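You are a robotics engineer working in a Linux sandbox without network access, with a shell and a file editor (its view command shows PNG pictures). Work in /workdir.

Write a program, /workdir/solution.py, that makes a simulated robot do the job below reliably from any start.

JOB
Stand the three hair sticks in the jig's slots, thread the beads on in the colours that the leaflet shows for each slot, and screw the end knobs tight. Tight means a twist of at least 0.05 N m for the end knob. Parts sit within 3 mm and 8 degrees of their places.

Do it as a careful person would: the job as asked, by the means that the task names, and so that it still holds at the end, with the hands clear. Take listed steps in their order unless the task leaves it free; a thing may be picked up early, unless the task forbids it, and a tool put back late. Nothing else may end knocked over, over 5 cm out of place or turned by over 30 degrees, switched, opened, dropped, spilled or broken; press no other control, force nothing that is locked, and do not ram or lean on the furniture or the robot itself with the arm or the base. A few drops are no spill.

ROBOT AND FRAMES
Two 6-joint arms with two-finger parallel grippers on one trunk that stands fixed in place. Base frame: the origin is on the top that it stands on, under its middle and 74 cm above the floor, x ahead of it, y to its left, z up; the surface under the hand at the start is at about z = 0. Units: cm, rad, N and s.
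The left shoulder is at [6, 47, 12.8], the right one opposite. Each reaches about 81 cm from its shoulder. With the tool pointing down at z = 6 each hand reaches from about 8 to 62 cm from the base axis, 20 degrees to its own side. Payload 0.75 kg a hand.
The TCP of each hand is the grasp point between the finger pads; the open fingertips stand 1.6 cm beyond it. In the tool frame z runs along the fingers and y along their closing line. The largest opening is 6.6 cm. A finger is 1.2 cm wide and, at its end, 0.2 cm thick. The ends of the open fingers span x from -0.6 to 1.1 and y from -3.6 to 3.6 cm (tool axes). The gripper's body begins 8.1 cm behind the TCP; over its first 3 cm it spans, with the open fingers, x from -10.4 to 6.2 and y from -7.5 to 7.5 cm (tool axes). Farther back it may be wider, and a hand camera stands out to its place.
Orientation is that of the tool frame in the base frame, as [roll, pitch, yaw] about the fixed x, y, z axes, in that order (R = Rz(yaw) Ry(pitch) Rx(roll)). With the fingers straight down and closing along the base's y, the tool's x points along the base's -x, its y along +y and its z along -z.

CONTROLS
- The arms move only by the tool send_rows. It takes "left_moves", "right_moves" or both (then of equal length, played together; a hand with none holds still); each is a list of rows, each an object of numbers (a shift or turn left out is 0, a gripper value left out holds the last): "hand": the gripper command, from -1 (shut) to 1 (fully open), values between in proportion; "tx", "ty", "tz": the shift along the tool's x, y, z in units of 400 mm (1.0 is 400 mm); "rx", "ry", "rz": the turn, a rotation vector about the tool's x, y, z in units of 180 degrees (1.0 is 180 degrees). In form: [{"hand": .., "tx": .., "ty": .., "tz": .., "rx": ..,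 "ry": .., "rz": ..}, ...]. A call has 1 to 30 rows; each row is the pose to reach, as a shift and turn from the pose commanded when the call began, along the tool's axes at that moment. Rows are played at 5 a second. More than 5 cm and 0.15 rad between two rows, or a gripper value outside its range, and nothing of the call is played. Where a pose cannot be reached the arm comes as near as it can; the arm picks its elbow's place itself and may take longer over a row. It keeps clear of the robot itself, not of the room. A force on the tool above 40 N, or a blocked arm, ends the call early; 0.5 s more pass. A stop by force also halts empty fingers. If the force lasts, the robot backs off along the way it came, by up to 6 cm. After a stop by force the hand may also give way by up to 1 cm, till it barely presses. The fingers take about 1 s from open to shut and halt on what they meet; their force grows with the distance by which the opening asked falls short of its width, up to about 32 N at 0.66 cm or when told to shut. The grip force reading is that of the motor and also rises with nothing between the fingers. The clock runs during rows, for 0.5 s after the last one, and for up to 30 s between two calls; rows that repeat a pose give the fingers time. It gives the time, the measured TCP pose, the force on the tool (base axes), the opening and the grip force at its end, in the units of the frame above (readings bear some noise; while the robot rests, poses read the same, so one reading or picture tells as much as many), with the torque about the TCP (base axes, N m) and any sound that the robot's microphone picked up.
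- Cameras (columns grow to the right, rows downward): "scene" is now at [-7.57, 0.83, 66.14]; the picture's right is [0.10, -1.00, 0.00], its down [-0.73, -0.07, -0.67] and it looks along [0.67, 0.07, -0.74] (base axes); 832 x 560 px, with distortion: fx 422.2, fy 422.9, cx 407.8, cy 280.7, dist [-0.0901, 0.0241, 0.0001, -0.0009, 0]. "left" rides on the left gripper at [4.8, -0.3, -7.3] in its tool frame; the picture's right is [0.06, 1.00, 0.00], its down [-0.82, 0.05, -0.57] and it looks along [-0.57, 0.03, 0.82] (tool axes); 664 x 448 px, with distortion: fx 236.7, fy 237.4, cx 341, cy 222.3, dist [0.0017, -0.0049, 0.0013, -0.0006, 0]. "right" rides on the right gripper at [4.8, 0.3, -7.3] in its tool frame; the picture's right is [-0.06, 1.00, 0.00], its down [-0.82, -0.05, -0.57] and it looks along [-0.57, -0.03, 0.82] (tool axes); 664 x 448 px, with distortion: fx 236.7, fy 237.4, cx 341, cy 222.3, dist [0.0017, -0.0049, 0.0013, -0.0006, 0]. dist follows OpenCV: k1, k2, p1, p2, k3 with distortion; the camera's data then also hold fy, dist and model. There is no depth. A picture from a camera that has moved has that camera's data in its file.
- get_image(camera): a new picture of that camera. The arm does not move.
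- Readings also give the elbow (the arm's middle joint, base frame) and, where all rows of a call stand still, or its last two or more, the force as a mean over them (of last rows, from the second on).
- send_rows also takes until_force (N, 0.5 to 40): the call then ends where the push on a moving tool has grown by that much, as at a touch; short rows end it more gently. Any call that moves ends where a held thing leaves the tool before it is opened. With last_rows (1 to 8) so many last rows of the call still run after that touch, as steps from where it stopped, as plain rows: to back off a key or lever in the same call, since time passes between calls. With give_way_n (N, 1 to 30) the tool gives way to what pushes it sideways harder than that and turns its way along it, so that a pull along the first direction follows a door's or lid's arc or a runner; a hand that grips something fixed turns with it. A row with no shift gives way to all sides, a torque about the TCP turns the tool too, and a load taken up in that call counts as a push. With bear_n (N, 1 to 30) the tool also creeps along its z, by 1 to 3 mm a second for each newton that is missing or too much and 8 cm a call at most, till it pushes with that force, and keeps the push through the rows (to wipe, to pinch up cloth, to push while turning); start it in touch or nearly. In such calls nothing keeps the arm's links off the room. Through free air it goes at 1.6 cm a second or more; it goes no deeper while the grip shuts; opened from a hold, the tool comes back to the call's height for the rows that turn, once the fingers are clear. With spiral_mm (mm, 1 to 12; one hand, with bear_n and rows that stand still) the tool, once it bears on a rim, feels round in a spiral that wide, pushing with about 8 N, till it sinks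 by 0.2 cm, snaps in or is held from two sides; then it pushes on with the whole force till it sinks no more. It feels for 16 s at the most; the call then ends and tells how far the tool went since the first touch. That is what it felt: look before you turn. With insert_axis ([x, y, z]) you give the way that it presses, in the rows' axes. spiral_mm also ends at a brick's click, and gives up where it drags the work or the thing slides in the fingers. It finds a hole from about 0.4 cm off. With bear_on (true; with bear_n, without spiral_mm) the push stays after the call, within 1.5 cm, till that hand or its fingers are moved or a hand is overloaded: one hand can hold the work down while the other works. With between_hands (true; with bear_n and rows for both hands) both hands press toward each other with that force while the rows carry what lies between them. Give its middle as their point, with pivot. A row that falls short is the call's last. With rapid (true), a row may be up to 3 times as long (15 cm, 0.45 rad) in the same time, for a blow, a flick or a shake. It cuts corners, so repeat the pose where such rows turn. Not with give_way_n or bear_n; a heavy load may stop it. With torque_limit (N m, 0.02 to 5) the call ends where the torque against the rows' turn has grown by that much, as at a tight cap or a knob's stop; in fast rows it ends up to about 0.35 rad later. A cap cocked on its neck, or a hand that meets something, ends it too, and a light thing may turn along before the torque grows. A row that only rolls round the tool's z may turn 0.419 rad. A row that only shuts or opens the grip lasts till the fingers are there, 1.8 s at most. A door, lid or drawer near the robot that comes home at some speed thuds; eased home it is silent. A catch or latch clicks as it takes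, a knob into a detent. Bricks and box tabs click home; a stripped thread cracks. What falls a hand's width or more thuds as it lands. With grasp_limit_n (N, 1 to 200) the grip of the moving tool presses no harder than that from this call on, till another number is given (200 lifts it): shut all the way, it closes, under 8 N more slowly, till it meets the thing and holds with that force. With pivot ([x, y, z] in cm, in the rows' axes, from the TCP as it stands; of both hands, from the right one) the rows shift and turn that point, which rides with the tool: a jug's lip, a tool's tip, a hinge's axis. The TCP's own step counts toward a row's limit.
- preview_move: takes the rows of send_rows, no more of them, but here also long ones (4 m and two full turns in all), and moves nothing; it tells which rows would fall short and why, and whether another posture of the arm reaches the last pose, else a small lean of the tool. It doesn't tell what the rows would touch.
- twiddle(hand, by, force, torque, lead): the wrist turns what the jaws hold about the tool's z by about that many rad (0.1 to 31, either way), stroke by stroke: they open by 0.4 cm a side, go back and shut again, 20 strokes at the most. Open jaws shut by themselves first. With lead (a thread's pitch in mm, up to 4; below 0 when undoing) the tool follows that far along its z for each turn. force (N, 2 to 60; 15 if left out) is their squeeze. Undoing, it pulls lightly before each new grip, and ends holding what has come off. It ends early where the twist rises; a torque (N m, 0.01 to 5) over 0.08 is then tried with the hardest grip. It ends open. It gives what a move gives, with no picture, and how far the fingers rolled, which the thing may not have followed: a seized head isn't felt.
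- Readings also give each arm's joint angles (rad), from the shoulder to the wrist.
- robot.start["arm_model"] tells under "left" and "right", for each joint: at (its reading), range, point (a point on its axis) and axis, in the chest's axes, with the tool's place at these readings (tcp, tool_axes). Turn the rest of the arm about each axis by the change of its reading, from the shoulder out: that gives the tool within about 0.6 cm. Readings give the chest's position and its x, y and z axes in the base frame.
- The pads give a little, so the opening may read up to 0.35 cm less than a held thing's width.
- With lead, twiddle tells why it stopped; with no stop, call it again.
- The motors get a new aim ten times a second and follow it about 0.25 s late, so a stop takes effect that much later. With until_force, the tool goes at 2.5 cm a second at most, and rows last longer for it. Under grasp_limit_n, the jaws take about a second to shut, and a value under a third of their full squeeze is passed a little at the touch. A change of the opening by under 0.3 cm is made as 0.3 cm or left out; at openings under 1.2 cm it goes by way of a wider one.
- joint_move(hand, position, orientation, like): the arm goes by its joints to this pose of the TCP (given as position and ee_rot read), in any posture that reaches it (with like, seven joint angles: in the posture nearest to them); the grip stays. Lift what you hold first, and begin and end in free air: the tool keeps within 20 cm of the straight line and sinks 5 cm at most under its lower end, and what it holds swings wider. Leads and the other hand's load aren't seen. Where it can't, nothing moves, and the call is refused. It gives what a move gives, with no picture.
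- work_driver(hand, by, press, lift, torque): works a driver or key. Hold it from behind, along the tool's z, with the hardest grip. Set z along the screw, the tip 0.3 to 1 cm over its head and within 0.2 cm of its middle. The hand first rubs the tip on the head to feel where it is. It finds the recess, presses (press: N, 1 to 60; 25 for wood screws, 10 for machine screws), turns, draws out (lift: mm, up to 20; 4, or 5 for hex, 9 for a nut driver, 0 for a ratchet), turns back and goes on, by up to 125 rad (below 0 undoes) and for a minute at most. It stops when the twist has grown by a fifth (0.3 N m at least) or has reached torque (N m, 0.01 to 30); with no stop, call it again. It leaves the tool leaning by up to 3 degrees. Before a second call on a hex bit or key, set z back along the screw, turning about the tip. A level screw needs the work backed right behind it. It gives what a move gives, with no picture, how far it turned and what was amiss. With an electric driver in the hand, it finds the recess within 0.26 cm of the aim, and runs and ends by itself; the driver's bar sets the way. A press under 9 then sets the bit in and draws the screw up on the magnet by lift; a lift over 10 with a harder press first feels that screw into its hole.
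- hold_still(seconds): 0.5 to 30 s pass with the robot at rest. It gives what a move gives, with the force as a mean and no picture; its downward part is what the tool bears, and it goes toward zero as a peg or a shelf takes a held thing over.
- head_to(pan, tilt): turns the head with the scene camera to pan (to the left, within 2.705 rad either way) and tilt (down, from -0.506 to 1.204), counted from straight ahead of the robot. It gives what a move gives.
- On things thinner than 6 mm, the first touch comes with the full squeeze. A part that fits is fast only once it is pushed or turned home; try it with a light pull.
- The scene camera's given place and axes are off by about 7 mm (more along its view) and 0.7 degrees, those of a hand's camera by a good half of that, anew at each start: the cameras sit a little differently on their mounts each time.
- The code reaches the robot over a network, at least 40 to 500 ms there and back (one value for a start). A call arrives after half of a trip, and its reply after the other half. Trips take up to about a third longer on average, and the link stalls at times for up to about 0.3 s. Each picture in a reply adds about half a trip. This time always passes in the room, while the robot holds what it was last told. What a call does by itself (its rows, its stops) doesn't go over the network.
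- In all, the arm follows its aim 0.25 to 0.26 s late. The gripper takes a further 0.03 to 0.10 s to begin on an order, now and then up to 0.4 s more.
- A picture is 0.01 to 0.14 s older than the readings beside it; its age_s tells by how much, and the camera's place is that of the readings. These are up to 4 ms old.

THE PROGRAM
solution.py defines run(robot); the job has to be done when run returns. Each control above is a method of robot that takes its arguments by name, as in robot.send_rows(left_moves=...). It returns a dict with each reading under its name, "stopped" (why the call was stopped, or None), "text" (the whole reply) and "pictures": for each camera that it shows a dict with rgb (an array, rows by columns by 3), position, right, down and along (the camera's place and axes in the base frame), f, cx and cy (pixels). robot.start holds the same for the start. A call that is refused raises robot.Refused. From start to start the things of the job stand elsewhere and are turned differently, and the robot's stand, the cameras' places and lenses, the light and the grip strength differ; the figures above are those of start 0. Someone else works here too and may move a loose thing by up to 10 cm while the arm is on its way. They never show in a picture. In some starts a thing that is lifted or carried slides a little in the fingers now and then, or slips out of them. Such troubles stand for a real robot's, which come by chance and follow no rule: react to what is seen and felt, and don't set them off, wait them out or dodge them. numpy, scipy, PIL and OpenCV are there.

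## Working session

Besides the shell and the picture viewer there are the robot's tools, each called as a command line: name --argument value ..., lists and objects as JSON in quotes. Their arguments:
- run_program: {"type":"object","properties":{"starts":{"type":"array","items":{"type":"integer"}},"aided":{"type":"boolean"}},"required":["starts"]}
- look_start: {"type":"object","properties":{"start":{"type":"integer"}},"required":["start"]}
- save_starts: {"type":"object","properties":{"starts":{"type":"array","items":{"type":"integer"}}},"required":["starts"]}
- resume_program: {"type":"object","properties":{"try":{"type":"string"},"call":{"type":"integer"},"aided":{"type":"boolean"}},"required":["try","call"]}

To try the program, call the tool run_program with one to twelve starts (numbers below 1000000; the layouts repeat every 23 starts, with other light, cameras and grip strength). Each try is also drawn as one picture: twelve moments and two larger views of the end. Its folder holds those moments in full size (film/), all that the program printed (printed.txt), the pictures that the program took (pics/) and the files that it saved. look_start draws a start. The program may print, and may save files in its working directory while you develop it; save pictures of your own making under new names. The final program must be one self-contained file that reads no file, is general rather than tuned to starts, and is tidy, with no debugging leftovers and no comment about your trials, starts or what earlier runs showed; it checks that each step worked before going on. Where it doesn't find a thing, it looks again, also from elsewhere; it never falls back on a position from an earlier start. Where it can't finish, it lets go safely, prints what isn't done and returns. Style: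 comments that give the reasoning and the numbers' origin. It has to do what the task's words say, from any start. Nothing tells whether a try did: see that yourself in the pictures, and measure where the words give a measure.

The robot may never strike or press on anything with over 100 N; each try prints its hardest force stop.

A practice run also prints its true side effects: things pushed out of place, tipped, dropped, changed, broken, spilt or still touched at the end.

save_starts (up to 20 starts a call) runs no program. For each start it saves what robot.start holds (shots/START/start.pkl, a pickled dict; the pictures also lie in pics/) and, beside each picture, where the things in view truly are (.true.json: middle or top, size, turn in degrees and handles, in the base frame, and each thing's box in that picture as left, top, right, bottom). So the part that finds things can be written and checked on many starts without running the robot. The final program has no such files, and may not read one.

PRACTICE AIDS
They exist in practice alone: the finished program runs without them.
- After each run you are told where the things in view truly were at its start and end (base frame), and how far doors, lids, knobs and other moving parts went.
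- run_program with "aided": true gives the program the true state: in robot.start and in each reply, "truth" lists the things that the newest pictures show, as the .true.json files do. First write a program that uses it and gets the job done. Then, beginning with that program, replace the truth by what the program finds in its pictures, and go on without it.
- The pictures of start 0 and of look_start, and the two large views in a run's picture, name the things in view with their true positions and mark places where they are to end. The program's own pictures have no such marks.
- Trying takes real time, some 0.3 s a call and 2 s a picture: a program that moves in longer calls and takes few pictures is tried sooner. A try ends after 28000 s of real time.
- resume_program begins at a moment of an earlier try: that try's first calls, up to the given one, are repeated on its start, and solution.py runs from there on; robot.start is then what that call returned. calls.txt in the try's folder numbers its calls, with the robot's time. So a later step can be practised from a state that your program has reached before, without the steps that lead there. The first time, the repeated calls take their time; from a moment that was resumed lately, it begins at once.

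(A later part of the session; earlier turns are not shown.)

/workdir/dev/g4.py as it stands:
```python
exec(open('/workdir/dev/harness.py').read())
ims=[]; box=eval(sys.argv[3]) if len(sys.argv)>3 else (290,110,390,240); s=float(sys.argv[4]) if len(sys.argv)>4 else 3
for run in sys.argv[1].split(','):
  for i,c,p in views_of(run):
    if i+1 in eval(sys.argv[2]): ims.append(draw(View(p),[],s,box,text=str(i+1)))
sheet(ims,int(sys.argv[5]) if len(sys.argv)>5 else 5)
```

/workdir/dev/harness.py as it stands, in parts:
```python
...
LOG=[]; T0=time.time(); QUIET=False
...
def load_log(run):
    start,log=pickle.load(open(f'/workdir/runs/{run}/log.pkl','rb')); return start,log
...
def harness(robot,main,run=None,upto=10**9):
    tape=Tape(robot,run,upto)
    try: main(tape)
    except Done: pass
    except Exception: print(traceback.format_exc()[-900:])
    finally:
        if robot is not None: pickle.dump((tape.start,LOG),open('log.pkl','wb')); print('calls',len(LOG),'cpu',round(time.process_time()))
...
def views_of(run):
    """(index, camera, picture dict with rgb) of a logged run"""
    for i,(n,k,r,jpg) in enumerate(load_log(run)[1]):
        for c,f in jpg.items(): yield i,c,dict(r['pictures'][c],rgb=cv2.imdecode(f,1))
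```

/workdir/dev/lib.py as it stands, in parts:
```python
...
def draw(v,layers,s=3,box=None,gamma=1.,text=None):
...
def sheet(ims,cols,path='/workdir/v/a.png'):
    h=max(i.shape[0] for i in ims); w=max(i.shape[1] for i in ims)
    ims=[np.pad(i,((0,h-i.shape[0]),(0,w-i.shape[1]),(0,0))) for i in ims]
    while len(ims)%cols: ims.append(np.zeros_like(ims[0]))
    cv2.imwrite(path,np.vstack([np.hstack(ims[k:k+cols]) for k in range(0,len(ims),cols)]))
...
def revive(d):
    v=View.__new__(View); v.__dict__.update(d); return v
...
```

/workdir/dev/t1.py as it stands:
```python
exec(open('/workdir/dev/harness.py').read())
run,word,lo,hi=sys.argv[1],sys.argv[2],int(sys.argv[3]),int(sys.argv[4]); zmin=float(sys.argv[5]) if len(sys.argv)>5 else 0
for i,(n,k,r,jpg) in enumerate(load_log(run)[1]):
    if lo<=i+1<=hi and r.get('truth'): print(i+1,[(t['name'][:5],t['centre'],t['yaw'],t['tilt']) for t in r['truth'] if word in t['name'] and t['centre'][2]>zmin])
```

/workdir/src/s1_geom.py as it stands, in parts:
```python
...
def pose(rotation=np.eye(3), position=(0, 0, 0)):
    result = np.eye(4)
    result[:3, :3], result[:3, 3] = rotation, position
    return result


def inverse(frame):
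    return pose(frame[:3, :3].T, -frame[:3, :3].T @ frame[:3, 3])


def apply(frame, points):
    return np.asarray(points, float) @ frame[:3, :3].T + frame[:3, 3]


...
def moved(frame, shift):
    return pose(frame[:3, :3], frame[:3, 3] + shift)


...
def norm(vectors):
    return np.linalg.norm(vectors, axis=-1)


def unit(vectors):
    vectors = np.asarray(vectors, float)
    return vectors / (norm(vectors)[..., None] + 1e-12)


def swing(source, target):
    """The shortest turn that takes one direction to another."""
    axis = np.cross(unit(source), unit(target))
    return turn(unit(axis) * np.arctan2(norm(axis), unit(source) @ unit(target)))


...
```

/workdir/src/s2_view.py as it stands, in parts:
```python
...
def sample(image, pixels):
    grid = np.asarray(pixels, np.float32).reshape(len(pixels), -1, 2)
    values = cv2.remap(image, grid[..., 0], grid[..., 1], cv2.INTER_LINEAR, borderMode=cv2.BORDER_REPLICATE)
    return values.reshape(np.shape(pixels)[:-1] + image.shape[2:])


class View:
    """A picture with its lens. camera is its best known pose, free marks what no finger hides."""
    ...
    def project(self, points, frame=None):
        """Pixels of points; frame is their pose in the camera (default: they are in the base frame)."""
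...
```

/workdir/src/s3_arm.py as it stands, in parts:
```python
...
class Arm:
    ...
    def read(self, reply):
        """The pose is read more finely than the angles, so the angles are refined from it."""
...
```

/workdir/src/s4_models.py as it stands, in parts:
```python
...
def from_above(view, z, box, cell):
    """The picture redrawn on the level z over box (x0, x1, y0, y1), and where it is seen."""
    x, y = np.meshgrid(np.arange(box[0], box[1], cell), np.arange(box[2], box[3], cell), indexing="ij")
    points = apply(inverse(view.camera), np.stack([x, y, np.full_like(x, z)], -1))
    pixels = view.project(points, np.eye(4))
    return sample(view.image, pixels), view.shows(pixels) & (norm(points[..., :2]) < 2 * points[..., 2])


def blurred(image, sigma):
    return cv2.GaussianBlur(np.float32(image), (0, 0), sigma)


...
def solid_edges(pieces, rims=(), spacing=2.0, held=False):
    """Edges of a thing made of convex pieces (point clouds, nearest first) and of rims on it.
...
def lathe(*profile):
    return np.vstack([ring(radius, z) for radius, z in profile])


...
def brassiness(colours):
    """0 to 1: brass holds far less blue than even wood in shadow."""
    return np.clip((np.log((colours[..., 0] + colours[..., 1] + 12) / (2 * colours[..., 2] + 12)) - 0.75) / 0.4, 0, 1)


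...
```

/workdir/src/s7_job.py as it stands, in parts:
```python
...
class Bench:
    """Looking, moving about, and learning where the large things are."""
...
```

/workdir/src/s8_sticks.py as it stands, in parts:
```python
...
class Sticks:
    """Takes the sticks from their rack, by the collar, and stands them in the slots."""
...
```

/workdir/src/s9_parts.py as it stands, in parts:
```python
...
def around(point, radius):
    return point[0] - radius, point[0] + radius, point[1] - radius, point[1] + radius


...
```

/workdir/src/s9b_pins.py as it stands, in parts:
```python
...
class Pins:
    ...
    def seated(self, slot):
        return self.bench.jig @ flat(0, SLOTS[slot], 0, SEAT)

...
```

run_program --starts '[1,4]' --aided true

```text
start 1: the program ran to its end; ended at 1035 s after 647 calls; force stops 0; side effects: none; picture: runs/020_start1/film.png
truly, at the start (base frame, cm): hair stick middle [28.7, 40.4, 8.6], turned -67.0 degrees; green bead middle [29.7, -8.6, 0.6], turned 159.0 degrees; white bead middle [34.3, 33.4, 0.6], turned 71.0 degrees; pink bead middle [26.9, -4.0, 0.6], turned 169.0 degrees; white bead middle [45.5, 40.6, 0.6], turned -120.0 degrees; hair stick middle [33.3, 40.6, 8.6], turned -132.0 degrees; blue bead middle [24.1, 16.4, 0.6], turned -117.0 degrees; yellow bead middle [38.5, -1.7, 0.6], turned 146.0 degrees; blue bead middle [24.1, 27.7, 0.6], turned 27.0 degrees; white bead middle [33.8, -7.1, 0.6], turned -178.0 degrees; hair stick middle [38.2, 40.5, 8.6], turned -22.0 degrees; pink bead middle [34.3, 47.1, 0.6], turned -3.0 degrees; green bead middle [43.4, 13.1, 0.6], turned -30.0 degrees; yellow bead middle [13.8, 35.1, 0.6], turned 158.0 degrees; pink bead middle [18.9, 29.5, 0.6],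 turned 41.0 degrees; end knob middle [46.6, 8.8, 0.7], turned -61.0 degrees
truly, at the end (base frame, cm): hair stick middle [33.0, 11.1, 9.0], turned -90.0 degrees; green bead middle [33.2, 22.6, 12.0], turned -178.0 degrees; white bead middle [33.1, 22.6, 13.2], turned 73.0 degrees; pink bead middle [33.1, 11.0, 12.0], turned -130.0 degrees; white bead middle [45.5, 40.6, 0.6], turned -120.0 degrees; hair stick middle [33.1, 16.9, 9.0], turned -90.0 degrees; blue bead middle [33.3, 16.8, 12.0], turned 60.0 degrees; yellow bead middle [33.3, 16.8, 13.2], turned -159.0 degrees; blue bead middle [5.9, 35.6, 0.8], turned 92.0 degrees; white bead middle [33.8, -7.1, 0.6], turned -178.0 degrees; hair stick middle [33.1, 22.7, 9.0], turned -91.0 degrees; green bead middle [32.9, 10.9, 13.2], turned 1.0 degrees; yellow bead middle [13.9, 35.4, 0.6], turned 156.0 degrees; pink bead middle [33.2, 22.5, 14.4], turned 102.0 degrees; end knob middle [46.6, 8.8, 0.7], turned -61.0 degrees; end knob middle [31.0, -1.8, 0.7], turned -107.0 degrees
While trying to thread bead 3 in slot 2: the bead is not on the stick.
While trying to thread bead 3 in slot 2: no clear way for the left hand to [33.4 49.9 18.4].
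While trying to thread bead 3 in slot 2: no clear way for the left hand to [33.4 49.9 18.4].
While trying to thread bead 3 in slot 2: row 1 steps farther than a row can; nothing moved.
Gave up: row 1 steps farther than a row can; nothing moved.
Gave up: no clear way for the left hand to [20. 51. 30.].
Not done: thread bead 3 in slot 2; thread bead 3 in slot 3; thread bead 4 in slot 1; thread bead 4 in slot 2; thread bead 4 in slot 3; screw the knob tight in slot 1; screw the knob tight in slot 2; screw the knob tight in slot 3
calls 645 cpu 114

start 4: the program ran to its end; ended at 566 s after 418 calls; force stops 0; side effects: none; picture: runs/020_start4/film.png
truly, at the start (base frame, cm): hair stick middle [28.9, 39.6, 8.6], turned -68.0 degrees; green bead middle [42.5, 13.0, 0.6], turned -93.0 degrees; white bead middle [24.9, 8.4, 0.6], turned -78.0 degrees; pink bead middle [28.9, -2.2, 0.6], turned 28.0 degrees; white bead middle [42.7, 18.6, 0.6], turned 171.0 degrees; hair stick middle [33.5, 39.8, 8.6], turned -133.0 degrees; blue bead middle [41.0, 9.3, 0.6], turned -76.0 degrees; yellow bead middle [24.5, -7.2, 0.6], turned 152.0 degrees; blue bead middle [25.5, 32.4, 0.6], turned -150.0 degrees; white bead middle [37.9, 1.8, 0.6], turned -89.0 degrees; hair stick middle [38.4, 39.7, 8.6], turned -23.0 degrees; pink bead middle [34.8, 29.8, 0.6], turned 17.0 degrees; green bead middle [19.0, -0.7, 0.6], turned 71.0 degrees; yellow bead middle [26.0, 47.3, 0.6], turned 129.0 degrees; pink bead middle [40.2, 25.4, 0.6], turned 153.0 degrees; end knob middle [43.5, 3.1, 0.7], turned -98.0 degrees
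truly, at the end (base frame, cm): hair stick middle [33.0, 11.2, 9.0], turned -91.0 degrees; green bead middle [33.1, 22.9, 12.0], turned 1.0 degrees; white bead middle [24.9, 8.4, 0.6], turned -78.0 degrees; pink bead middle [28.9, -2.2, 0.6], turned 28.0 degrees; white bead middle [42.7, 18.6, 0.6], turned 171.0 degrees; hair stick middle [33.1, 16.9, 9.0], turned -90.0 degrees; blue bead middle [20.7, 17.2, 0.6], turned -61.0 degrees; yellow bead middle [24.5, -7.2, 0.6], turned 152.0 degrees; blue bead middle [33.2, 16.8, 12.0], turned -119.0 degrees; white bead middle [37.9, 1.8, 0.6], turned -89.0 degrees; hair stick middle [33.0, 22.8, 9.0], turned -93.0 degrees; pink bead middle [34.8, 29.8, 0.6], turned 17.0 degrees; green bead middle [19.0, -0.7, 0.6], turned 71.0 degrees; yellow bead middle [26.0, 47.3, 0.6], turned 129.0 degrees; pink bead middle [40.2, 25.4, 0.6], turned 153.0 degrees; end knob middle [43.5, 3.1, 0.7], turned -98.0 degrees
While trying to stand a stick in slot 3: no stick is where it should be.
While trying to thread bead 1 in slot 2: the bead did not slide down the pin.
While trying to thread bead 1 in slot 2: the part was not made out in the hand.
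While trying to thread bead 1 in slot 2: the bead is not on the stick.
While trying to thread bead 1 in slot 2: the part was not made out in the hand.
While trying to thread bead 1 in slot 2: the bead did not slide down the pin.
While trying to thread bead 1 in slot 2: the bead did not slide down the pin.
While trying to thread bead 1 in slot 2: the bead did not slide down the pin.
Not done: thread bead 1 in slot 2; thread bead 1 in slot 3; thread bead 2 in slot 1; thread bead 2 in slot 2; thread bead 2 in slot 3; thread bead 3 in slot 1; thread bead 3 in slot 2; thread bead 3 in slot 3; thread bead 4 in slot 1; thread bead 4 in slot 2; thread bead 4 in slot 3; screw the knob tight in slot 1; screw the knob tight in slot 2; screw the knob tight in slot 3
calls 418 cpu 19
```

```bash
cd /workdir; cut -c1-130 runs/020_start1/notes.txt | grep -e turn -e peck -e depth; cut -c1-130 runs/020_start1/notes.txt | awk '/thread bead 1 in slot 1/{p=1} p' | grep -v -e 'down' | head -150
```

```text
62| turn 26 0.03 [0.91 0.89 0.98 0.9  0.81 0.75 0.62 0.41 0.62 0.71 0.78 0.91]
81|   peck 0 [-0.01 -0.02 -0.02]
87|   depth [-0.05  0.09 -0.1 ] [ 0.12  0.02 -4.21]
126| turn 140 0.02 [0.58 0.71 0.79 0.88 0.95 0.92 0.96 0.96 0.86 0.78 0.69 0.45]
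146|   peck 0 [0.03 0.13 0.02]
152|   depth [ 0.02  0.04 -0.15] [ 0.08  0.09 -4.14]
191| turn 70 0.02 [0.9  0.8  0.75 0.61 0.41 0.61 0.71 0.78 0.9  0.94 0.9  0.97]
210|   peck 0 [-0.    0.05 -0.09]
216|   depth [-0.04  0.05 -0.09] [-0.04  0.05 -4.21]
219| == thread bead 1 in slot 1 235.50 219
219| fetch green green 0.90 [31.2 -9.2] left [-1.57 0.15]
221|   is it green 0.78 71 0.62 [ 0.02  0.07 -0.03]
221|   is it green 0.49 45 0.77 [-0.04  0.08  0.  ]
221|   is it green 0.79 72 0.66 [ 0.02  0.07 -0.04]
224| close green 0.90 94 [ 0.05  0.09 -0.04]
227| grip [-0.22 -0.08 -0.05] 1.40 12.20
230| held 0.86 111 [0.51 0.01 1.44] [0.04 0.01 0.  ] [-0.35  0.   -0.94]
232| put [-0.19  0.01 -0.07] [26.2   0.35  0.65]
234| fetch green green 1.00 [26.26  0.2 ] left [-1.16 0]
236|   is it green 0.75 65 0.58 [-0.11 -0.07 -0.02]
236|   is it green 0.72 63 0.58 [-0.11 -0.08 -0.03]
236|   is it green 0.52 45 0.69 [-0.04 -0.07 -0.  ]
239| close green 0.90 97 [ 0.08 -0.04 -0.09]
245| grip [-0.13  0.   -0.21] 1.38 12.90
251| held 0.74 96 [0.44 0.   1.49] [0.01 0.   0.04] [-0.04 -0.   -1.  ]
251| pin 0.35 21 [ 0.25 -0.24 15.5 ] [ 0.02 -0.01  1.  ]
256| aimed [ 0.03 -0.04  0.03]
267| on green 0.70 0.17 [0.99 0.75] [ 0.16 -0.24 -0.  ]
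267| == thread bead 1 in slot 2 305.20 267
267| fetch blue blue 0.77 [25.  15.8] left [-3.14 0]
270|   is it blue 0.93 79 0.96 [0.1  0.05 0.01]
270|   is it blue 0.72 61 0.94 [ 0.09  0.08 -0.01]
273| close blue 0.91 96 [-0.01 -0.    0.  ]
276| grip [ 0.01 -0.12  0.1 ] 1.50 12.60
281| held 0.65 83 [0.25 0.01 1.3 ] [0.   0.01 0.11] [-0.01  0.01 -1.  ]
281| pin 0.65 43 [ 0.    0.03 15.5 ] [0. 0. 1.]
283| aimed [-0.04 -0.01  0.11]
294| on blue 0.80 0.88 [0.49 0.44] [ 0.15  0.02 -0.  ]
294| == thread bead 1 in slot 3 350.50 294
294| fetch pink pink 0.91 [28.26 -4.6 ] left [-1.05 0]
296|   is it pink 0.97 78 0.73 [ 0.04 -0.    0.01]
299| close pink 0.97 96 [-0.    0.04 -0.01]
303| grip [-0.14  0.02 -0.34] 1.50 16.10
307| held 0.80 95 [0.47 0.02 1.4 ] [0.26 0.02 0.21] [ 0.01  0.   -1.  ]
307| pin 0.35 19 [ 0.18 -0.22 15.5 ] [ 0.01 -0.01  1.  ]
311| aimed [ 0.03 -0.05 -0.04]
322| on pink 0.63 0.79 [0.86 0.51] [ 0.05 -0.12 -0.  ]
322| == thread bead 2 in slot 1 390.10 322
322| fetch white white 0.87 [34.8 33. ] left [0.00 0]
324|   is it white 0.97 76 0.84 [ 0.01 -0.03  0.01]
327| close white 1.00 99 [0.02 0.02 0.06]
331| grip [-0.07 -0.06 -0.03] 1.50 12.80
336| held 0.72 86 [0.31 0.   1.2 ] [-0.02  0.    0.06] [-0.01  0.   -1.  ]
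336| pin 0.36 21 [ 0.29 -0.27 15.49] [ 0.02 -0.02  1.  ]
338| aimed [-0.   -0.01 -0.02]
348| on white 0.93 0.47 [0.83 0.72] [ 0.15 -0.23  0.01]
348| == thread bead 2 in slot 2 425.40 348
348| fetch yellow yellow 0.82 [39.8 -2.2] left [-1.05 0.15]
350|   is it yellow 0.98 79 0.34 [-0.08 -0.12  0.  ]
350|   is it knob 0.47 27 0.52 [-0.09 -0.23  0.02]
353| close yellow 1.00 99 [-0.01  0.02  0.01]
357| grip [0.16 0.05 0.02] 1.50 15.70
360| held 0.86 101 [0.17 0.   1.2 ] [-0.11  0.    0.01] [-0.18 -0.   -0.98]
362| put [ 0.03 -0.07  0.08] [26.2   0.35  0.65]
364| fetch yellow yellow 1.00 [26.13  0.34] left [-1.05 0]
366|   is it yellow 0.96 76 0.42 [-0.1   0.01 -0.05]
366|   is it knob 0.49 27 0.54 [-0.18 -0.02  0.01]
369| close yellow 0.98 96 [ 0.03 -0.   -0.05]
372| grip [-0.06  0.15  0.14] 1.50 12.90
377| held 0.87 104 [0.27 0.   1.34] [-0.06  0.    0.  ] [-0.03  0.01 -1.  ]
377| pin 0.37 22 [-0.05  0.05 15.5 ] [-0.  0.  1.]
379| aimed [-0.05 -0.03  0.01]
389| on yellow 0.93 0.39 [0.41 0.27] [-0.    0.06 -0.01]
389| == thread bead 2 in slot 3 481.80 389
389| fetch green green 0.89 [44.4 12.8] left [-1.57 0]
391|   is it green 0.99 87 0.93 [-0.13  0.02  0.04]
391|   is it green 1.00 88 0.92 [-0.13  0.01  0.02]
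391|   is it green 1.00 88 0.93 [-0.13  0.01  0.03]
394| close green 0.94 103 [0.08 0.06 0.05]
398| grip [-0.03  0.03 -0.01] 1.38 16.10
402| held 0.77 102 [0.33 0.02 1.14] [-0.07  0.02  0.03] [-0.01  0.   -1.  ]
402| pin 0.46 28 [-0.01 -0.22 15.5 ] [-0.   -0.01  1.  ]
404| aimed [-0.01  0.05  0.05]
414| on green 0.91 0.26 [0.82 0.57] [-0.05 -0.26 -0.01]
414| == thread bead 3 in slot 1 519.80 414
414| fetch pink pink 0.88 [19.8 28.6] left [-1.05 0]
416|   is it pink 0.94 74 0.73 [0.03 0.03 0.  ]
419| close pink 0.94 94 [0.04 0.02 0.01]
422| grip [-0.01  0.09  0.09] 1.50 12.30
428| held 0.88 105 [0.23 0.01 1.28] [-0.14  0.01  0.03] [-0.02 -0.   -1.  ]
428| pin 0.50 25 [ 0.29 -0.28 15.49] [ 0.02 -0.02  1.  ]
430| aimed [-0.04 -0.05 -0.03]
439| on pink 0.77 0.66 [0.69 0.72] [ 0.29 -0.33  0.  ]
439| == thread bead 3 in slot 2 554.00 439
439| fetch blue blue 0.67 [24.8 27.2] left [-1.05 0]
441|   is it blue 0.59 49 0.82 [-0.08  0.06 -0.01]
441|   is it blue 0.93 77 0.88 [-0.07  0.08 -0.01]
444| close blue 0.84 89 [-0.05  0.03  0.02]
447| grip [-0.05 -0.04  0.1 ] 1.48 12.90
451| held 0.76 98 [0.39 0.01 1.17] [0.05 0.01 0.05] [ 0.04 -0.   -1.  ]
451| pin 0.63 31 [-0.4   0.05 15.49] [-0.02  0.    1.  ]
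454| aimed [ 0.01 -0.   -0.01]
463| on blue 0.54 0.00 [0.00 0.00] [-0.19 -0.21 -0.01]
463| TROUBLE the bead is not on the stick
466| on blue 0.54 0.00 [0.00 0.00] [-0.19 -0.18 -0.01]
469| search blue [[blue 0.65 [ 7.  34.8]]]
469| fetch blue blue 0.65 [ 7.  34.8] left [-1.57 -0.30]
471|   is it blue 0.32 26 0.84 [ 0.07 -0.23 -0.  ]
471|   is it blue 0.38 31 0.56 [ 0.23 -0.08  0.  ]
471| not there blue [ 6.4 35.   0.6] 0.87
474| search blue [[blue 0.87 [ 6.4 35. ]]]
476| search blue []
478| search blue []
480| search blue []
482| search blue []
484| search blue []
486| search blue []
488| search blue []
490| search blue [[blue 0.87 [ 6.4 35. ]]]
490| fetch blue blue 0.87 [ 6.4 35. ] left [-1.57 -0.30]
492|   is it blue 0.36 29 0.90 [-0.15  0.   -0.  ]
492|   is it blue 0.31 25 0.42 [ 0.08 -0.05  0.01]
492| not there blue [ 6.6 34.8  0.6] 0.87
495| search blue [[blue 0.87 [ 6.6 34.8]]]
497| search blue []
499| search blue []
501| search blue []
503| search blue []
505| search blue []
507| search blue []
509| search blue []
511| search blue [[blue 0.87 [ 6.6 34.8]]]
513| search blue []
515| search blue []
517| search blue []
519| search blue []
521| search blue [[blue 0.87 [ 6.6 34.8]]]
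523| search blue []
525| search blue []
527| search blue []
530| search blue []
532| search blue []
534| search blue []
536| search blue [[blue 0.87 [ 6.6 34.8]]]
538| search blue [[blue 0.87 [ 6.6 34.8]]]
540| search blue []
540| TROUBLE no clear way for the left hand to [33.4 49.9 18.4]
543| on blue 0.54 0.00 [0.00 0.00] [-0.19 -0.2  -0.01]
546| search blue [[blue 0.87 [ 6.6 34.8]]]
548| search blue []
550| search blue []
552| search blue []
554| search blue []
556| search blue []
558| search blue []
560| search blue []
562| search blue [[blue 0.87 [ 6.6 34.8]]]
564| search blue []
566| search blue []
```

```bash
cd /workdir; cut -c1-130 runs/020_start1/notes.txt | awk '/^45[1-9]/'; cut -c1-130 runs/020_start4/notes.txt | grep -B3 -A3 'no stick'; cut -c1-130 runs/020_start4/notes.txt | awk '/thread bead 1 in slot 1/{p=1} p' | grep -e held -e pin -e TROUB -e down -e aimed| head -50; python dev/g4.py 020_start1 "(251,281,377,428,451,460,463,438)" "(280,90,400,230)" 2.6 4
```

```text
451| held 0.76 98 [0.39 0.01 1.17] [0.05 0.01 0.05] [ 0.04 -0.   -1.  ]
451| pin 0.63 31 [-0.4   0.05 15.49] [-0.02  0.    1.  ]
454| aimed [ 0.01 -0.   -0.01]
455|   down -0.50 [-0.08 -0.12 -0.42]
456|   down -1.00 [-0.03 -0.14 -0.58]
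457|   down -1.50 [ 0.17 -0.01  0.13]
458|   down -2.60 [ 0.2   0.03 -0.01]
26| == stand a stick in slot 3 40.90 26
28| stick 0.23 21 0.86 [29.85 40.09 10.5 ] [ 0.   -0.02  1.  ]
31| stick 0.17 29 1.00 [29.53 40.26 10.46] [ 0.01 -0.02  1.  ]
31| TROUBLE no stick is where it should be
34| stick 0.27 26 0.72 [29.35 40.18 10.5 ] [0.03 0.   1.  ]
37| stick 0.37 63 0.62 [29.17 40.26 10.5 ] [ 0.05 -0.    1.  ]
40| grip 1.14 33.10
242| held 0.71 91 [0.28 0.04 1.26] [-0.02  0.04  0.01] [ 0.04 -0.   -1.  ]
242| pin 0.37 27 [-0.05  0.04 15.5 ] [-0.  0.  1.]
247| aimed [-0.05  0.   -0.15]
248|   down -0.50 [-0.07 -0.04 -0.11]
249|   down -1.00 [-0.07 -0.02 -0.03]
250|   down -1.50 [-0.05  0.03 -0.13]
251|   down -2.40 [-0.08 -0.03  0.03]
252|   down -3.60 [-0.03  0.04 -0.11]
253|   down -5.00 [-0.05  0.01 -0.03]
270| held 0.61 76 [0.18 0.02 1.23] [-0.06  0.02  0.03] [ 0.02 -0.   -1.  ]
270| pin 0.37 28 [-0.05  0.   15.5 ] [-0.  0.  1.]
272| aimed [ 0.01 -0.05  0.01]
273|   down -0.50 [-0.08 -0.16 -0.38]
274|   down -1.00 [-0.12 -0.22 -0.76]
274| TROUBLE the bead did not slide down the pin
278| held 0.47 59 [0.12 0.04 1.22] [-0.06  0.02 -0.02] [ 0.01 -0.   -1.  ]
278| held 0.54 67 [0.08 0.02 1.27] [-0.1  -0.    0.04] [ 0.   -0.03 -1.  ]
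278| TROUBLE the part was not made out in the hand
280| held 0.58 73 [0.11 0.01 1.22] [-0.07 -0.01 -0.02] [ 0.04 -0.01 -1.  ]
296| held 0.62 77 [0.26 0.02 1.3 ] [-0.08  0.02  0.03] [ 0.02 -0.   -1.  ]
296| pin 0.35 27 [ 0.19  0.07 15.5 ] [0.01 0.   1.  ]
299| aimed [ 0.01  0.04 -0.04]
300|   down -0.50 [ 0.01  0.08 -0.03]
301|   down -1.00 [0.01 0.04 0.02]
302|   down -1.50 [ 0.04  0.04 -0.2 ]
303|   down -2.40 [ 0.04  0.03 -0.03]
304|   down -3.60 [-0.08 -0.04 -0.05]
305|   down -5.00 [-0.06 -0.01 -0.05]
310| TROUBLE the bead is not on the stick
324| held 0.52 64 [0.2  0.01 1.29] [-0.06  0.01  0.07] [ 0.14  0.   -0.99]
324| held 0.65 79 [0.05 0.04 1.53] [-0.21  0.04  0.32] [ 0.07 -0.   -1.  ]
340| held 0.49 61 [0.28 0.01 1.36] [-0.1   0.01  0.03] [ 0.02 -0.01 -1.  ]
340| held 0.54 66 [0.19 0.02 1.49] [-0.18  0.02  0.17] [-0.03 -0.04 -1.  ]
340| TROUBLE the part was not made out in the hand
342| held 0.48 60 [0.3  0.   1.35] [-0.08  0.    0.03] [ 0.02 -0.   -1.  ]
342| held 0.55 67 [0.19 0.02 1.51] [-0.18  0.02  0.19] [ 0.01 -0.04 -1.  ]
360| held 0.58 72 [0.22 0.02 1.23] [-0.01  0.02  0.07] [ 0.03 -0.01 -1.  ]
360| pin 0.25 20 [ 0.16  0.04 15.5 ] [0.01 0.   1.  ]
362| aimed [ 0.03  0.03 -0.  ]
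363|   down -0.50 [ 0.03 -0.05  0.16]
364|   down -1.00 [-0.02 -0.02  0.1 ]
365|   down -1.50 [-0.03 -0.03 -0.04]
366|   down -2.40 [-0.   -0.05  0.02]
367|   down -3.60 [-0.06 -0.01  0.02]
368|   down -5.00 [-0.16 -0.18 -0.73]
368| TROUBLE the bead did not slide down the pin
372| held 0.55 69 [0.21 0.01 1.23] [-0.01 -0.   -0.  ] [ 0.02 -0.01 -1.  ]
372| pin 0.28 21 [ 0.18 -0.23 15.5 ] [ 0.01 -0.01  1.  ]
376| aimed [ 0.01  0.02 -0.06]
377|   down -0.50 [-0.01  0.04 -0.13]
```

View /workdir/v/a.png

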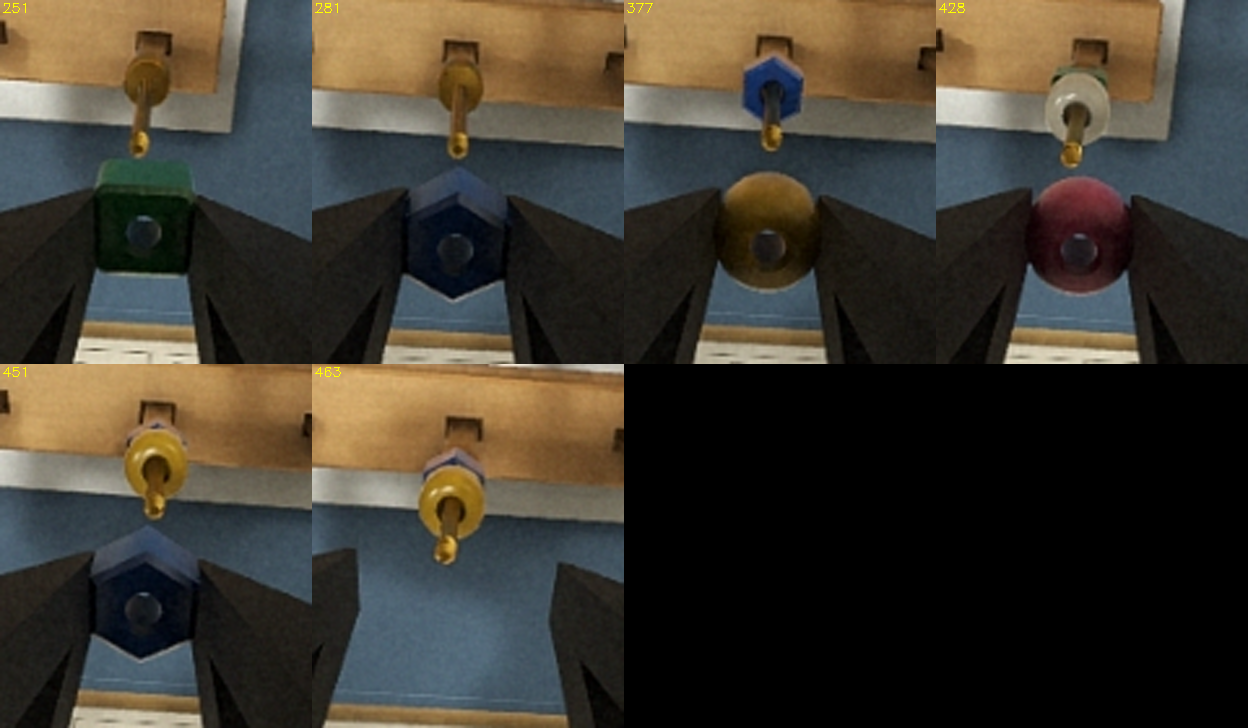

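```bash
cd /workdir; python - <<'EOF'
exec(open('/workdir/dev/harness.py').read())
ims=[]
for run in ('020_start1','020_start4'):
    L=load_log(run)[1]
    for i,c,p in views_of(run):
        if c=='left' and i+1<len(L) and L[i+1][0]=='send_rows' and abs(L[i+1][1]['left_moves'][0].get('hand',9)-(2*2.8/6.6-1))<1e-3 and L[i-1][2]['left_grasp_force']>3 or (run[-1]=='4' and i+1 in (270,296,310,360,372)):
            ims.append(draw(View(p),[],2.1,(290,100,390,240),.8,text=run[-1]+' %d'%(i+1)))
sheet(ims,6)
EOF
cut -c1-130 runs/020_start4/notes.txt | awk '/^30[5-9]|^31[0-4]/'; python dev/t1.py 020_start4 blue 300 312 | cut -c1-150
```

```text
305|   down -5.00 [-0.06 -0.01 -0.05]
310| on blue 0.60 0.00 [0.20 0.75] [ 0.16 -0.03  0.  ]
310| TROUBLE the bead is not on the stick
313| on blue 0.61 0.00 [0.19 0.58] [ 0.14 -0.04  0.  ]
313| fetch blue blue 0.77 [41.   9.6] left [-1.05 0]
300 [('blue ', [41.0, 9.3, 0.6], -76.0, 0), ('blue ', [33.1, 17.1, 16.9], -120.0, 2)]
301 [('blue ', [41.0, 9.3, 0.6], -76.0, 0), ('blue ', [33.1, 17.1, 16.4], -120.0, 2)]
302 [('blue ', [41.0, 9.3, 0.6], -76.0, 0), ('blue ', [33.1, 17.1, 16.1], -120.0, 2)]
303 [('blue ', [41.0, 9.3, 0.6], -76.0, 0), ('blue ', [33.0, 17.0, 15.0], -120.0, 2)]
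304 [('blue ', [41.0, 9.3, 0.6], -76.0, 0), ('blue ', [33.1, 17.0, 13.8], -120.0, 2)]
305 [('blue ', [41.0, 9.3, 0.6], -76.0, 0), ('blue ', [33.1, 17.0, 12.4], -120.0, 2)]
306 [('blue ', [41.0, 9.3, 0.6], -76.0, 0), ('blue ', [33.1, 17.0, 12.4], -120.0, 2)]
307 [('blue ', [41.0, 9.3, 0.6], -76.0, 0), ('blue ', [33.1, 17.0, 12.0], -120.0, 1)]
308 [('blue ', [41.0, 9.3, 0.6], -76.0, 0), ('blue ', [33.1, 17.0, 12.0], -120.0, 1)]
309 [('blue ', [41.0, 9.3, 0.6], -76.0, 0), ('blue ', [33.1, 17.0, 12.0], -120.0, 1)]
310 [('blue ', [41.0, 9.3, 0.6], -76.0, 0), ('blue ', [33.1, 17.0, 12.0], -120.0, 1)]
311 [('blue ', [41.0, 9.3, 0.6], -76.0, 0), ('blue ', [33.1, 17.0, 12.0], -120.0, 1)]
312 [('blue ', [41.0, 9.3, 0.6], -76.0, 0), ('blue ', [33.1, 17.0, 12.0], -120.0, 1)]
```

View /workdir/v/a.png

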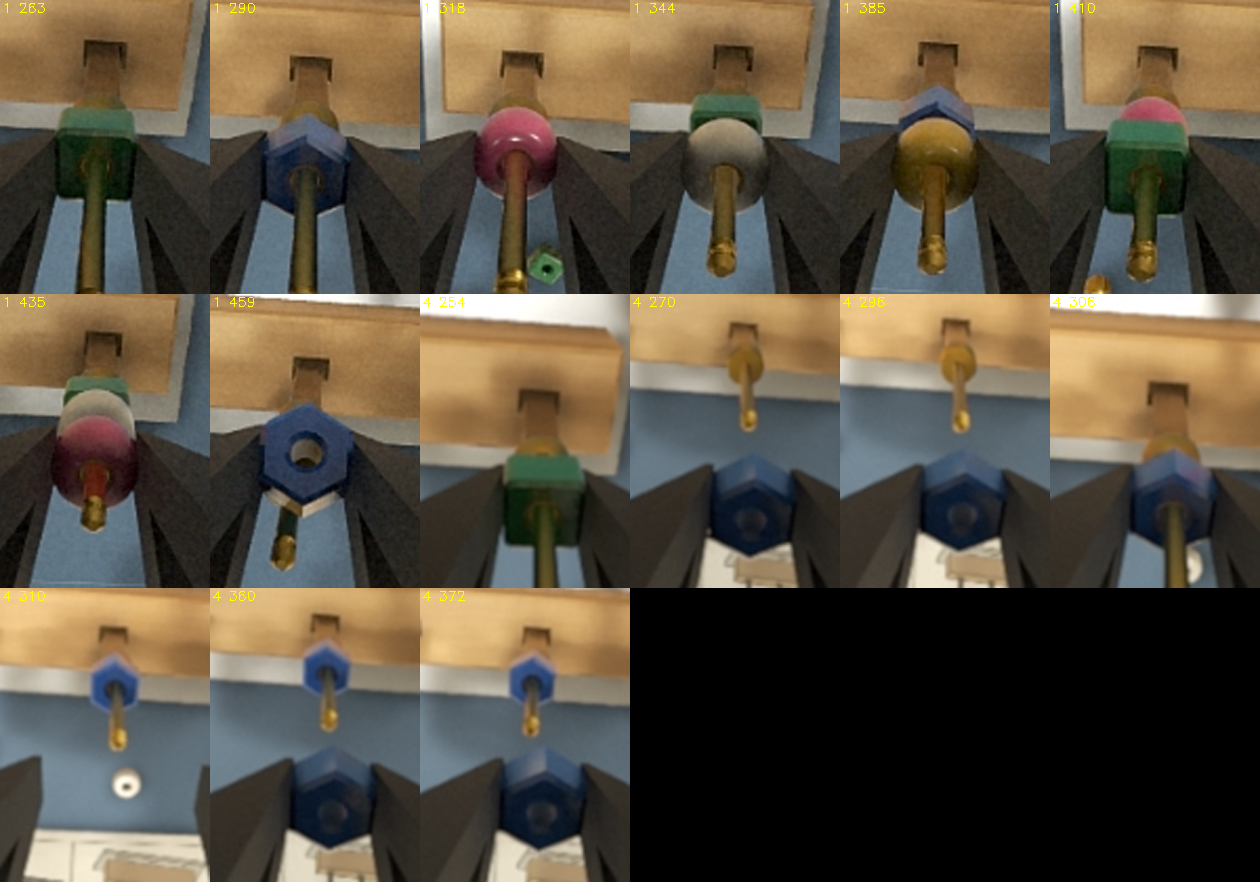

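```bash
cd /workdir; cat > dev/rec.py <<'EOF'
"""record(runs, Class, method): replays runs with the code as it was and keeps the arguments of a method"""
exec(open('/workdir/dev/harness.py').read())
def record(runs,cls,name,keep):
    global NOTES,checkpoint
    NOTES='/dev/null'; checkpoint=lambda o:0; D=[]; old=getattr(cls,name)
    def spy(s,*a):
        item=keep(s,*a); item['n']=len(LOG); item['run']=r; D.append(item)
        out=old(s,*a); item['out']=out if isinstance(out,(np.ndarray,bool,np.bool_)) else None; return out
    setattr(cls,name,spy)
    for r in runs:
        LOG.clear(); RANDOM.bit_generator.state=np.random.default_rng(0).bit_generator.state; harness(None,run,r)
    setattr(cls,name,old); return D
EOF
cat > dev/t13.py <<'EOF'
exec(open('/workdir/dev/rec.py').read())
seen=[]; _look=Bench.look
def look(s,arm=None):
    v=_look(s,arm); seen[:]=[v]; return v
Bench.look=look
S=[]; _s=Sticks.sight
def sight(s,stick,spread):
    try: out=None; out=_s(s,stick,spread); return out
    finally: S.append(dict(view=copy.deepcopy(seen[0].__dict__),stick=stick,spread=spread,out=out,n=len(LOG)))
Sticks.sight=sight
D=record(['020_start4','020_start1'],Pins,'sight_pin',lambda s,v,slot,beads:dict(view=copy.deepcopy(v.__dict__),seated=s.seated(slot),beads=beads))
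pickle.dump((D,S),open('dev/pins.pkl','wb'))
ims=[]
for d in S[:12]:
    v=revive(d['view']); F=d['out'] if d['out'] is not None else d['stick']; u=v.project(apply(F,(0,0,12)))
    ims.append(draw(v,[solid_edges(BRASS_WORK,COLLAR_RIM,4)(v,inverse(v.camera)@F)[1]],2,(u[0]-50,u[1]-70,u[0]+50,u[1]+120),text=str(d['n'])))
sheet(ims,6)
EOF
python dev/t13.py | grep -v -e While -e Gave -e Not
```

```text
(no output)
```

View /workdir/v/a.png

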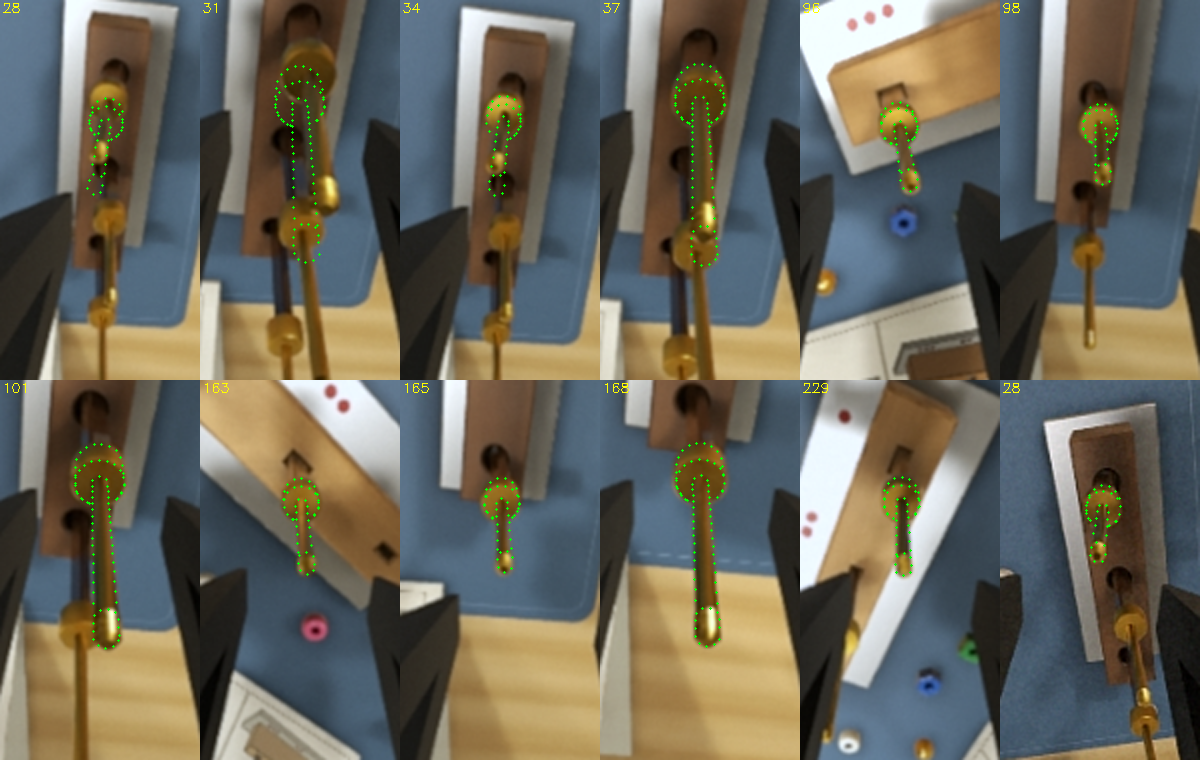

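```bash
cd /workdir; cat > dev/t14.py <<'EOF'
exec(open('/workdir/dev/harness.py').read())
D,S=pickle.load(open('dev/pins.pkl','rb'))
def find_collar(view, stick, reach):
    collar, cell = apply(stick, (0, 0, COLLAR)), 0.05
    box = around(collar, reach + 1.2)
    brass = brassiness(from_above(view, collar[2], box, cell)[0])
    score = blurred(brass, 0.4 / cell) - 0.7*blurred(brass, 0.8 / cell)
    shifts = np.moveaxis(np.indices(score.shape), 0, -1) * cell + box[::2] - collar[:2]
    best = np.unravel_index((score * np.exp(-0.25 * (norm(shifts) / reach) ** 2)).argmax(), score.shape)
    return moved(stick, np.r_[shifts[best], 0]), score[best]
def find_tip(view, stick, reach=0.7):
    frame = inverse(view.camera) @ stick
    points, pixels, normals = solid_edges([lathe((0.19, 14), (0.19, 15.36), (0.08, STICK_LENGTH))], spacing=0.5, held=True)(view, frame)
    end = normals @ unit(np.diff(view.project([(0, 0, 14), (0, 0, 15)], frame), axis=0)[0])
    weights = np.where(end > 0.5, 1 / (end > 0.5).sum(), (np.abs(end) < 0.2) * (points[:, 2] > 14.6) / ((np.abs(end) < 0.2) * (points[:, 2] > 14.6)).sum())
    tip = apply(stick, (0, 0, STICK_LENGTH))
    shifts = np.array(list(itertools.product(np.arange(-reach, reach, 0.02), np.arange(-reach, reach, 0.02), [0])))
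    trials = pixels + (view.project(tip + shifts) - view.project(tip))[:, None]
    warm = np.float32(np.clip(view.image @ [0.5, 0.5, -1], -40, 80) / 120)
    score = (sample(warm, trials - 1.3 * normals) - sample(warm, trials + 1.3 * normals)) @ weights / 2
    foot = stick[:3, 3]
    return pose(swing(stick[:3, 2], tip + shifts[score.argmax()] - foot) @ stick[:3, :3], foot), score.max()
ims=[]
for d in S:
    v=revive(d['view']); st,sc=find_collar(v,d['stick'],max(3*d['spread'][0],.6))
    f=Fit(solid_edges(BRASS_WORK, COLLAR_RIM), [(v, v.camera)], st, np.r_[.1,.1,d['spread'][2:]],(12, 5, 3, 1.5), brass_inside, st @ pose(position=(0, 0, COLLAR)))
    print(d['n'],round(sc,2),st[:2,3]-d['stick'][:2,3],round(f.support,2),apply(f.frame,(0,0,COLLAR))-apply(st,(0,0,COLLAR)))
for d in D:
    v=revive(d['view']); F,sc=find_tip(v,d['seated']); u=v.project(apply(F,(0,0,15)))
    print(d['n'],round(sc,2),apply(F,(0,0,15.5))[:2]-d['seated'][:2,3],apply(d['out'],(0,0,15.5))[:2]-d['seated'][:2,3])
    ims.append(draw(v,[solid_edges(BRASS_WORK[:1],spacing=1.5,held=True)(v,inverse(v.camera)@F)[1]],5,(u[0]-14,u[1]-25,u[0]+14,u[1]+20),text=str(d['n'])))
sheet(ims,8)
EOF
python dev/t14.py
```

```text
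28 0.42 [-0.35 -0.8 ] 0.47 [ 0.06 -0.09  0.  ]
31 0.43 [-0.55  0.1 ] 0.36 [-0.13  0.06 -0.02]
34 0.4 [-0.3 -0.7] 0.45 [ 0.02 -0.11  0.  ]
37 0.44 [-0.15  0.1 ] 0.36 [-0.03 -0.02  0.  ]
96 0.39 [-0.05  0.15] 0.52 [0.04 0.01 0.  ]
98 0.47 [-0.45 -0.55] 0.5 [0.01 0.   0.  ]
101 0.51 [0.05 0.  ] 0.49 [-0.06 -0.01 -0.  ]
163 0.51 [0. 0.] 0.57 [-0.   -0.01 -0.  ]
165 0.48 [-0.25 -0.75] 0.48 [ 0.03 -0.05  0.  ]
168 0.5 [0.1 0. ] 0.67 [-0.01 -0.    0.03]
229 0.4 [-0.05  0.05] 0.54 [ 0.04 -0.04  0.01]
28 0.45 [0.   0.25] 0.47 [ 0.08 -0.02  0.01]
31 0.48 [0.05 0.05] 0.6 [-0.02 -0.07  0.06]
90 0.46 [ 0.05 -0.1 ] 0.69 [ 0.05 -0.03  0.03]
92 0.45 [-0.1  0.5] 0.44 [ 0.04 -0.01  0.  ]
95 0.47 [0. 0.] 0.49 [-0.01 -0.01  0.02]
155 0.34 [-0.05  0.  ] 0.7 [-0.04 -0.11 -0.01]
157 0.48 [0.2  0.35] 0.59 [ 0.05 -0.    0.  ]
160 0.51 [0. 0.] 0.56 [-0.03  0.01  0.08]
219 0.38 [ 0.1 -0.1] 0.63 [ 0.02 -0.07  0.04]
242 0.54 [0.04 0.04] [-0.05  0.04]
270 0.48 [0.04 0.04] [-0.05  0.  ]
296 0.53 [0.26 0.08] [0.19 0.07]
360 0.5 [0.24 0.06] [0.16 0.04]
372 0.48 [ 0.24 -0.2 ] [ 0.18 -0.23]
402 0.52 [ 0.24 -0.3 ] [ 0.18 -0.32]
251 0.51 [ 0.24 -0.22] [ 0.26 -0.24]
281 0.47 [0.04 0.04] [0.   0.03]
307 0.41 [ 0.06 -0.2 ] [ 0.19 -0.21]
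336 0.52 [ 0.28 -0.26] [ 0.3  -0.26]
377 0.45 [0.   0.04] [-0.05  0.04]
402 0.55 [ 0.04 -0.2 ] [-0.   -0.22]
428 0.57 [ 0.3  -0.26] [ 0.29 -0.28]
451 0.49 [0.02 0.06] [-0.4   0.04]
```

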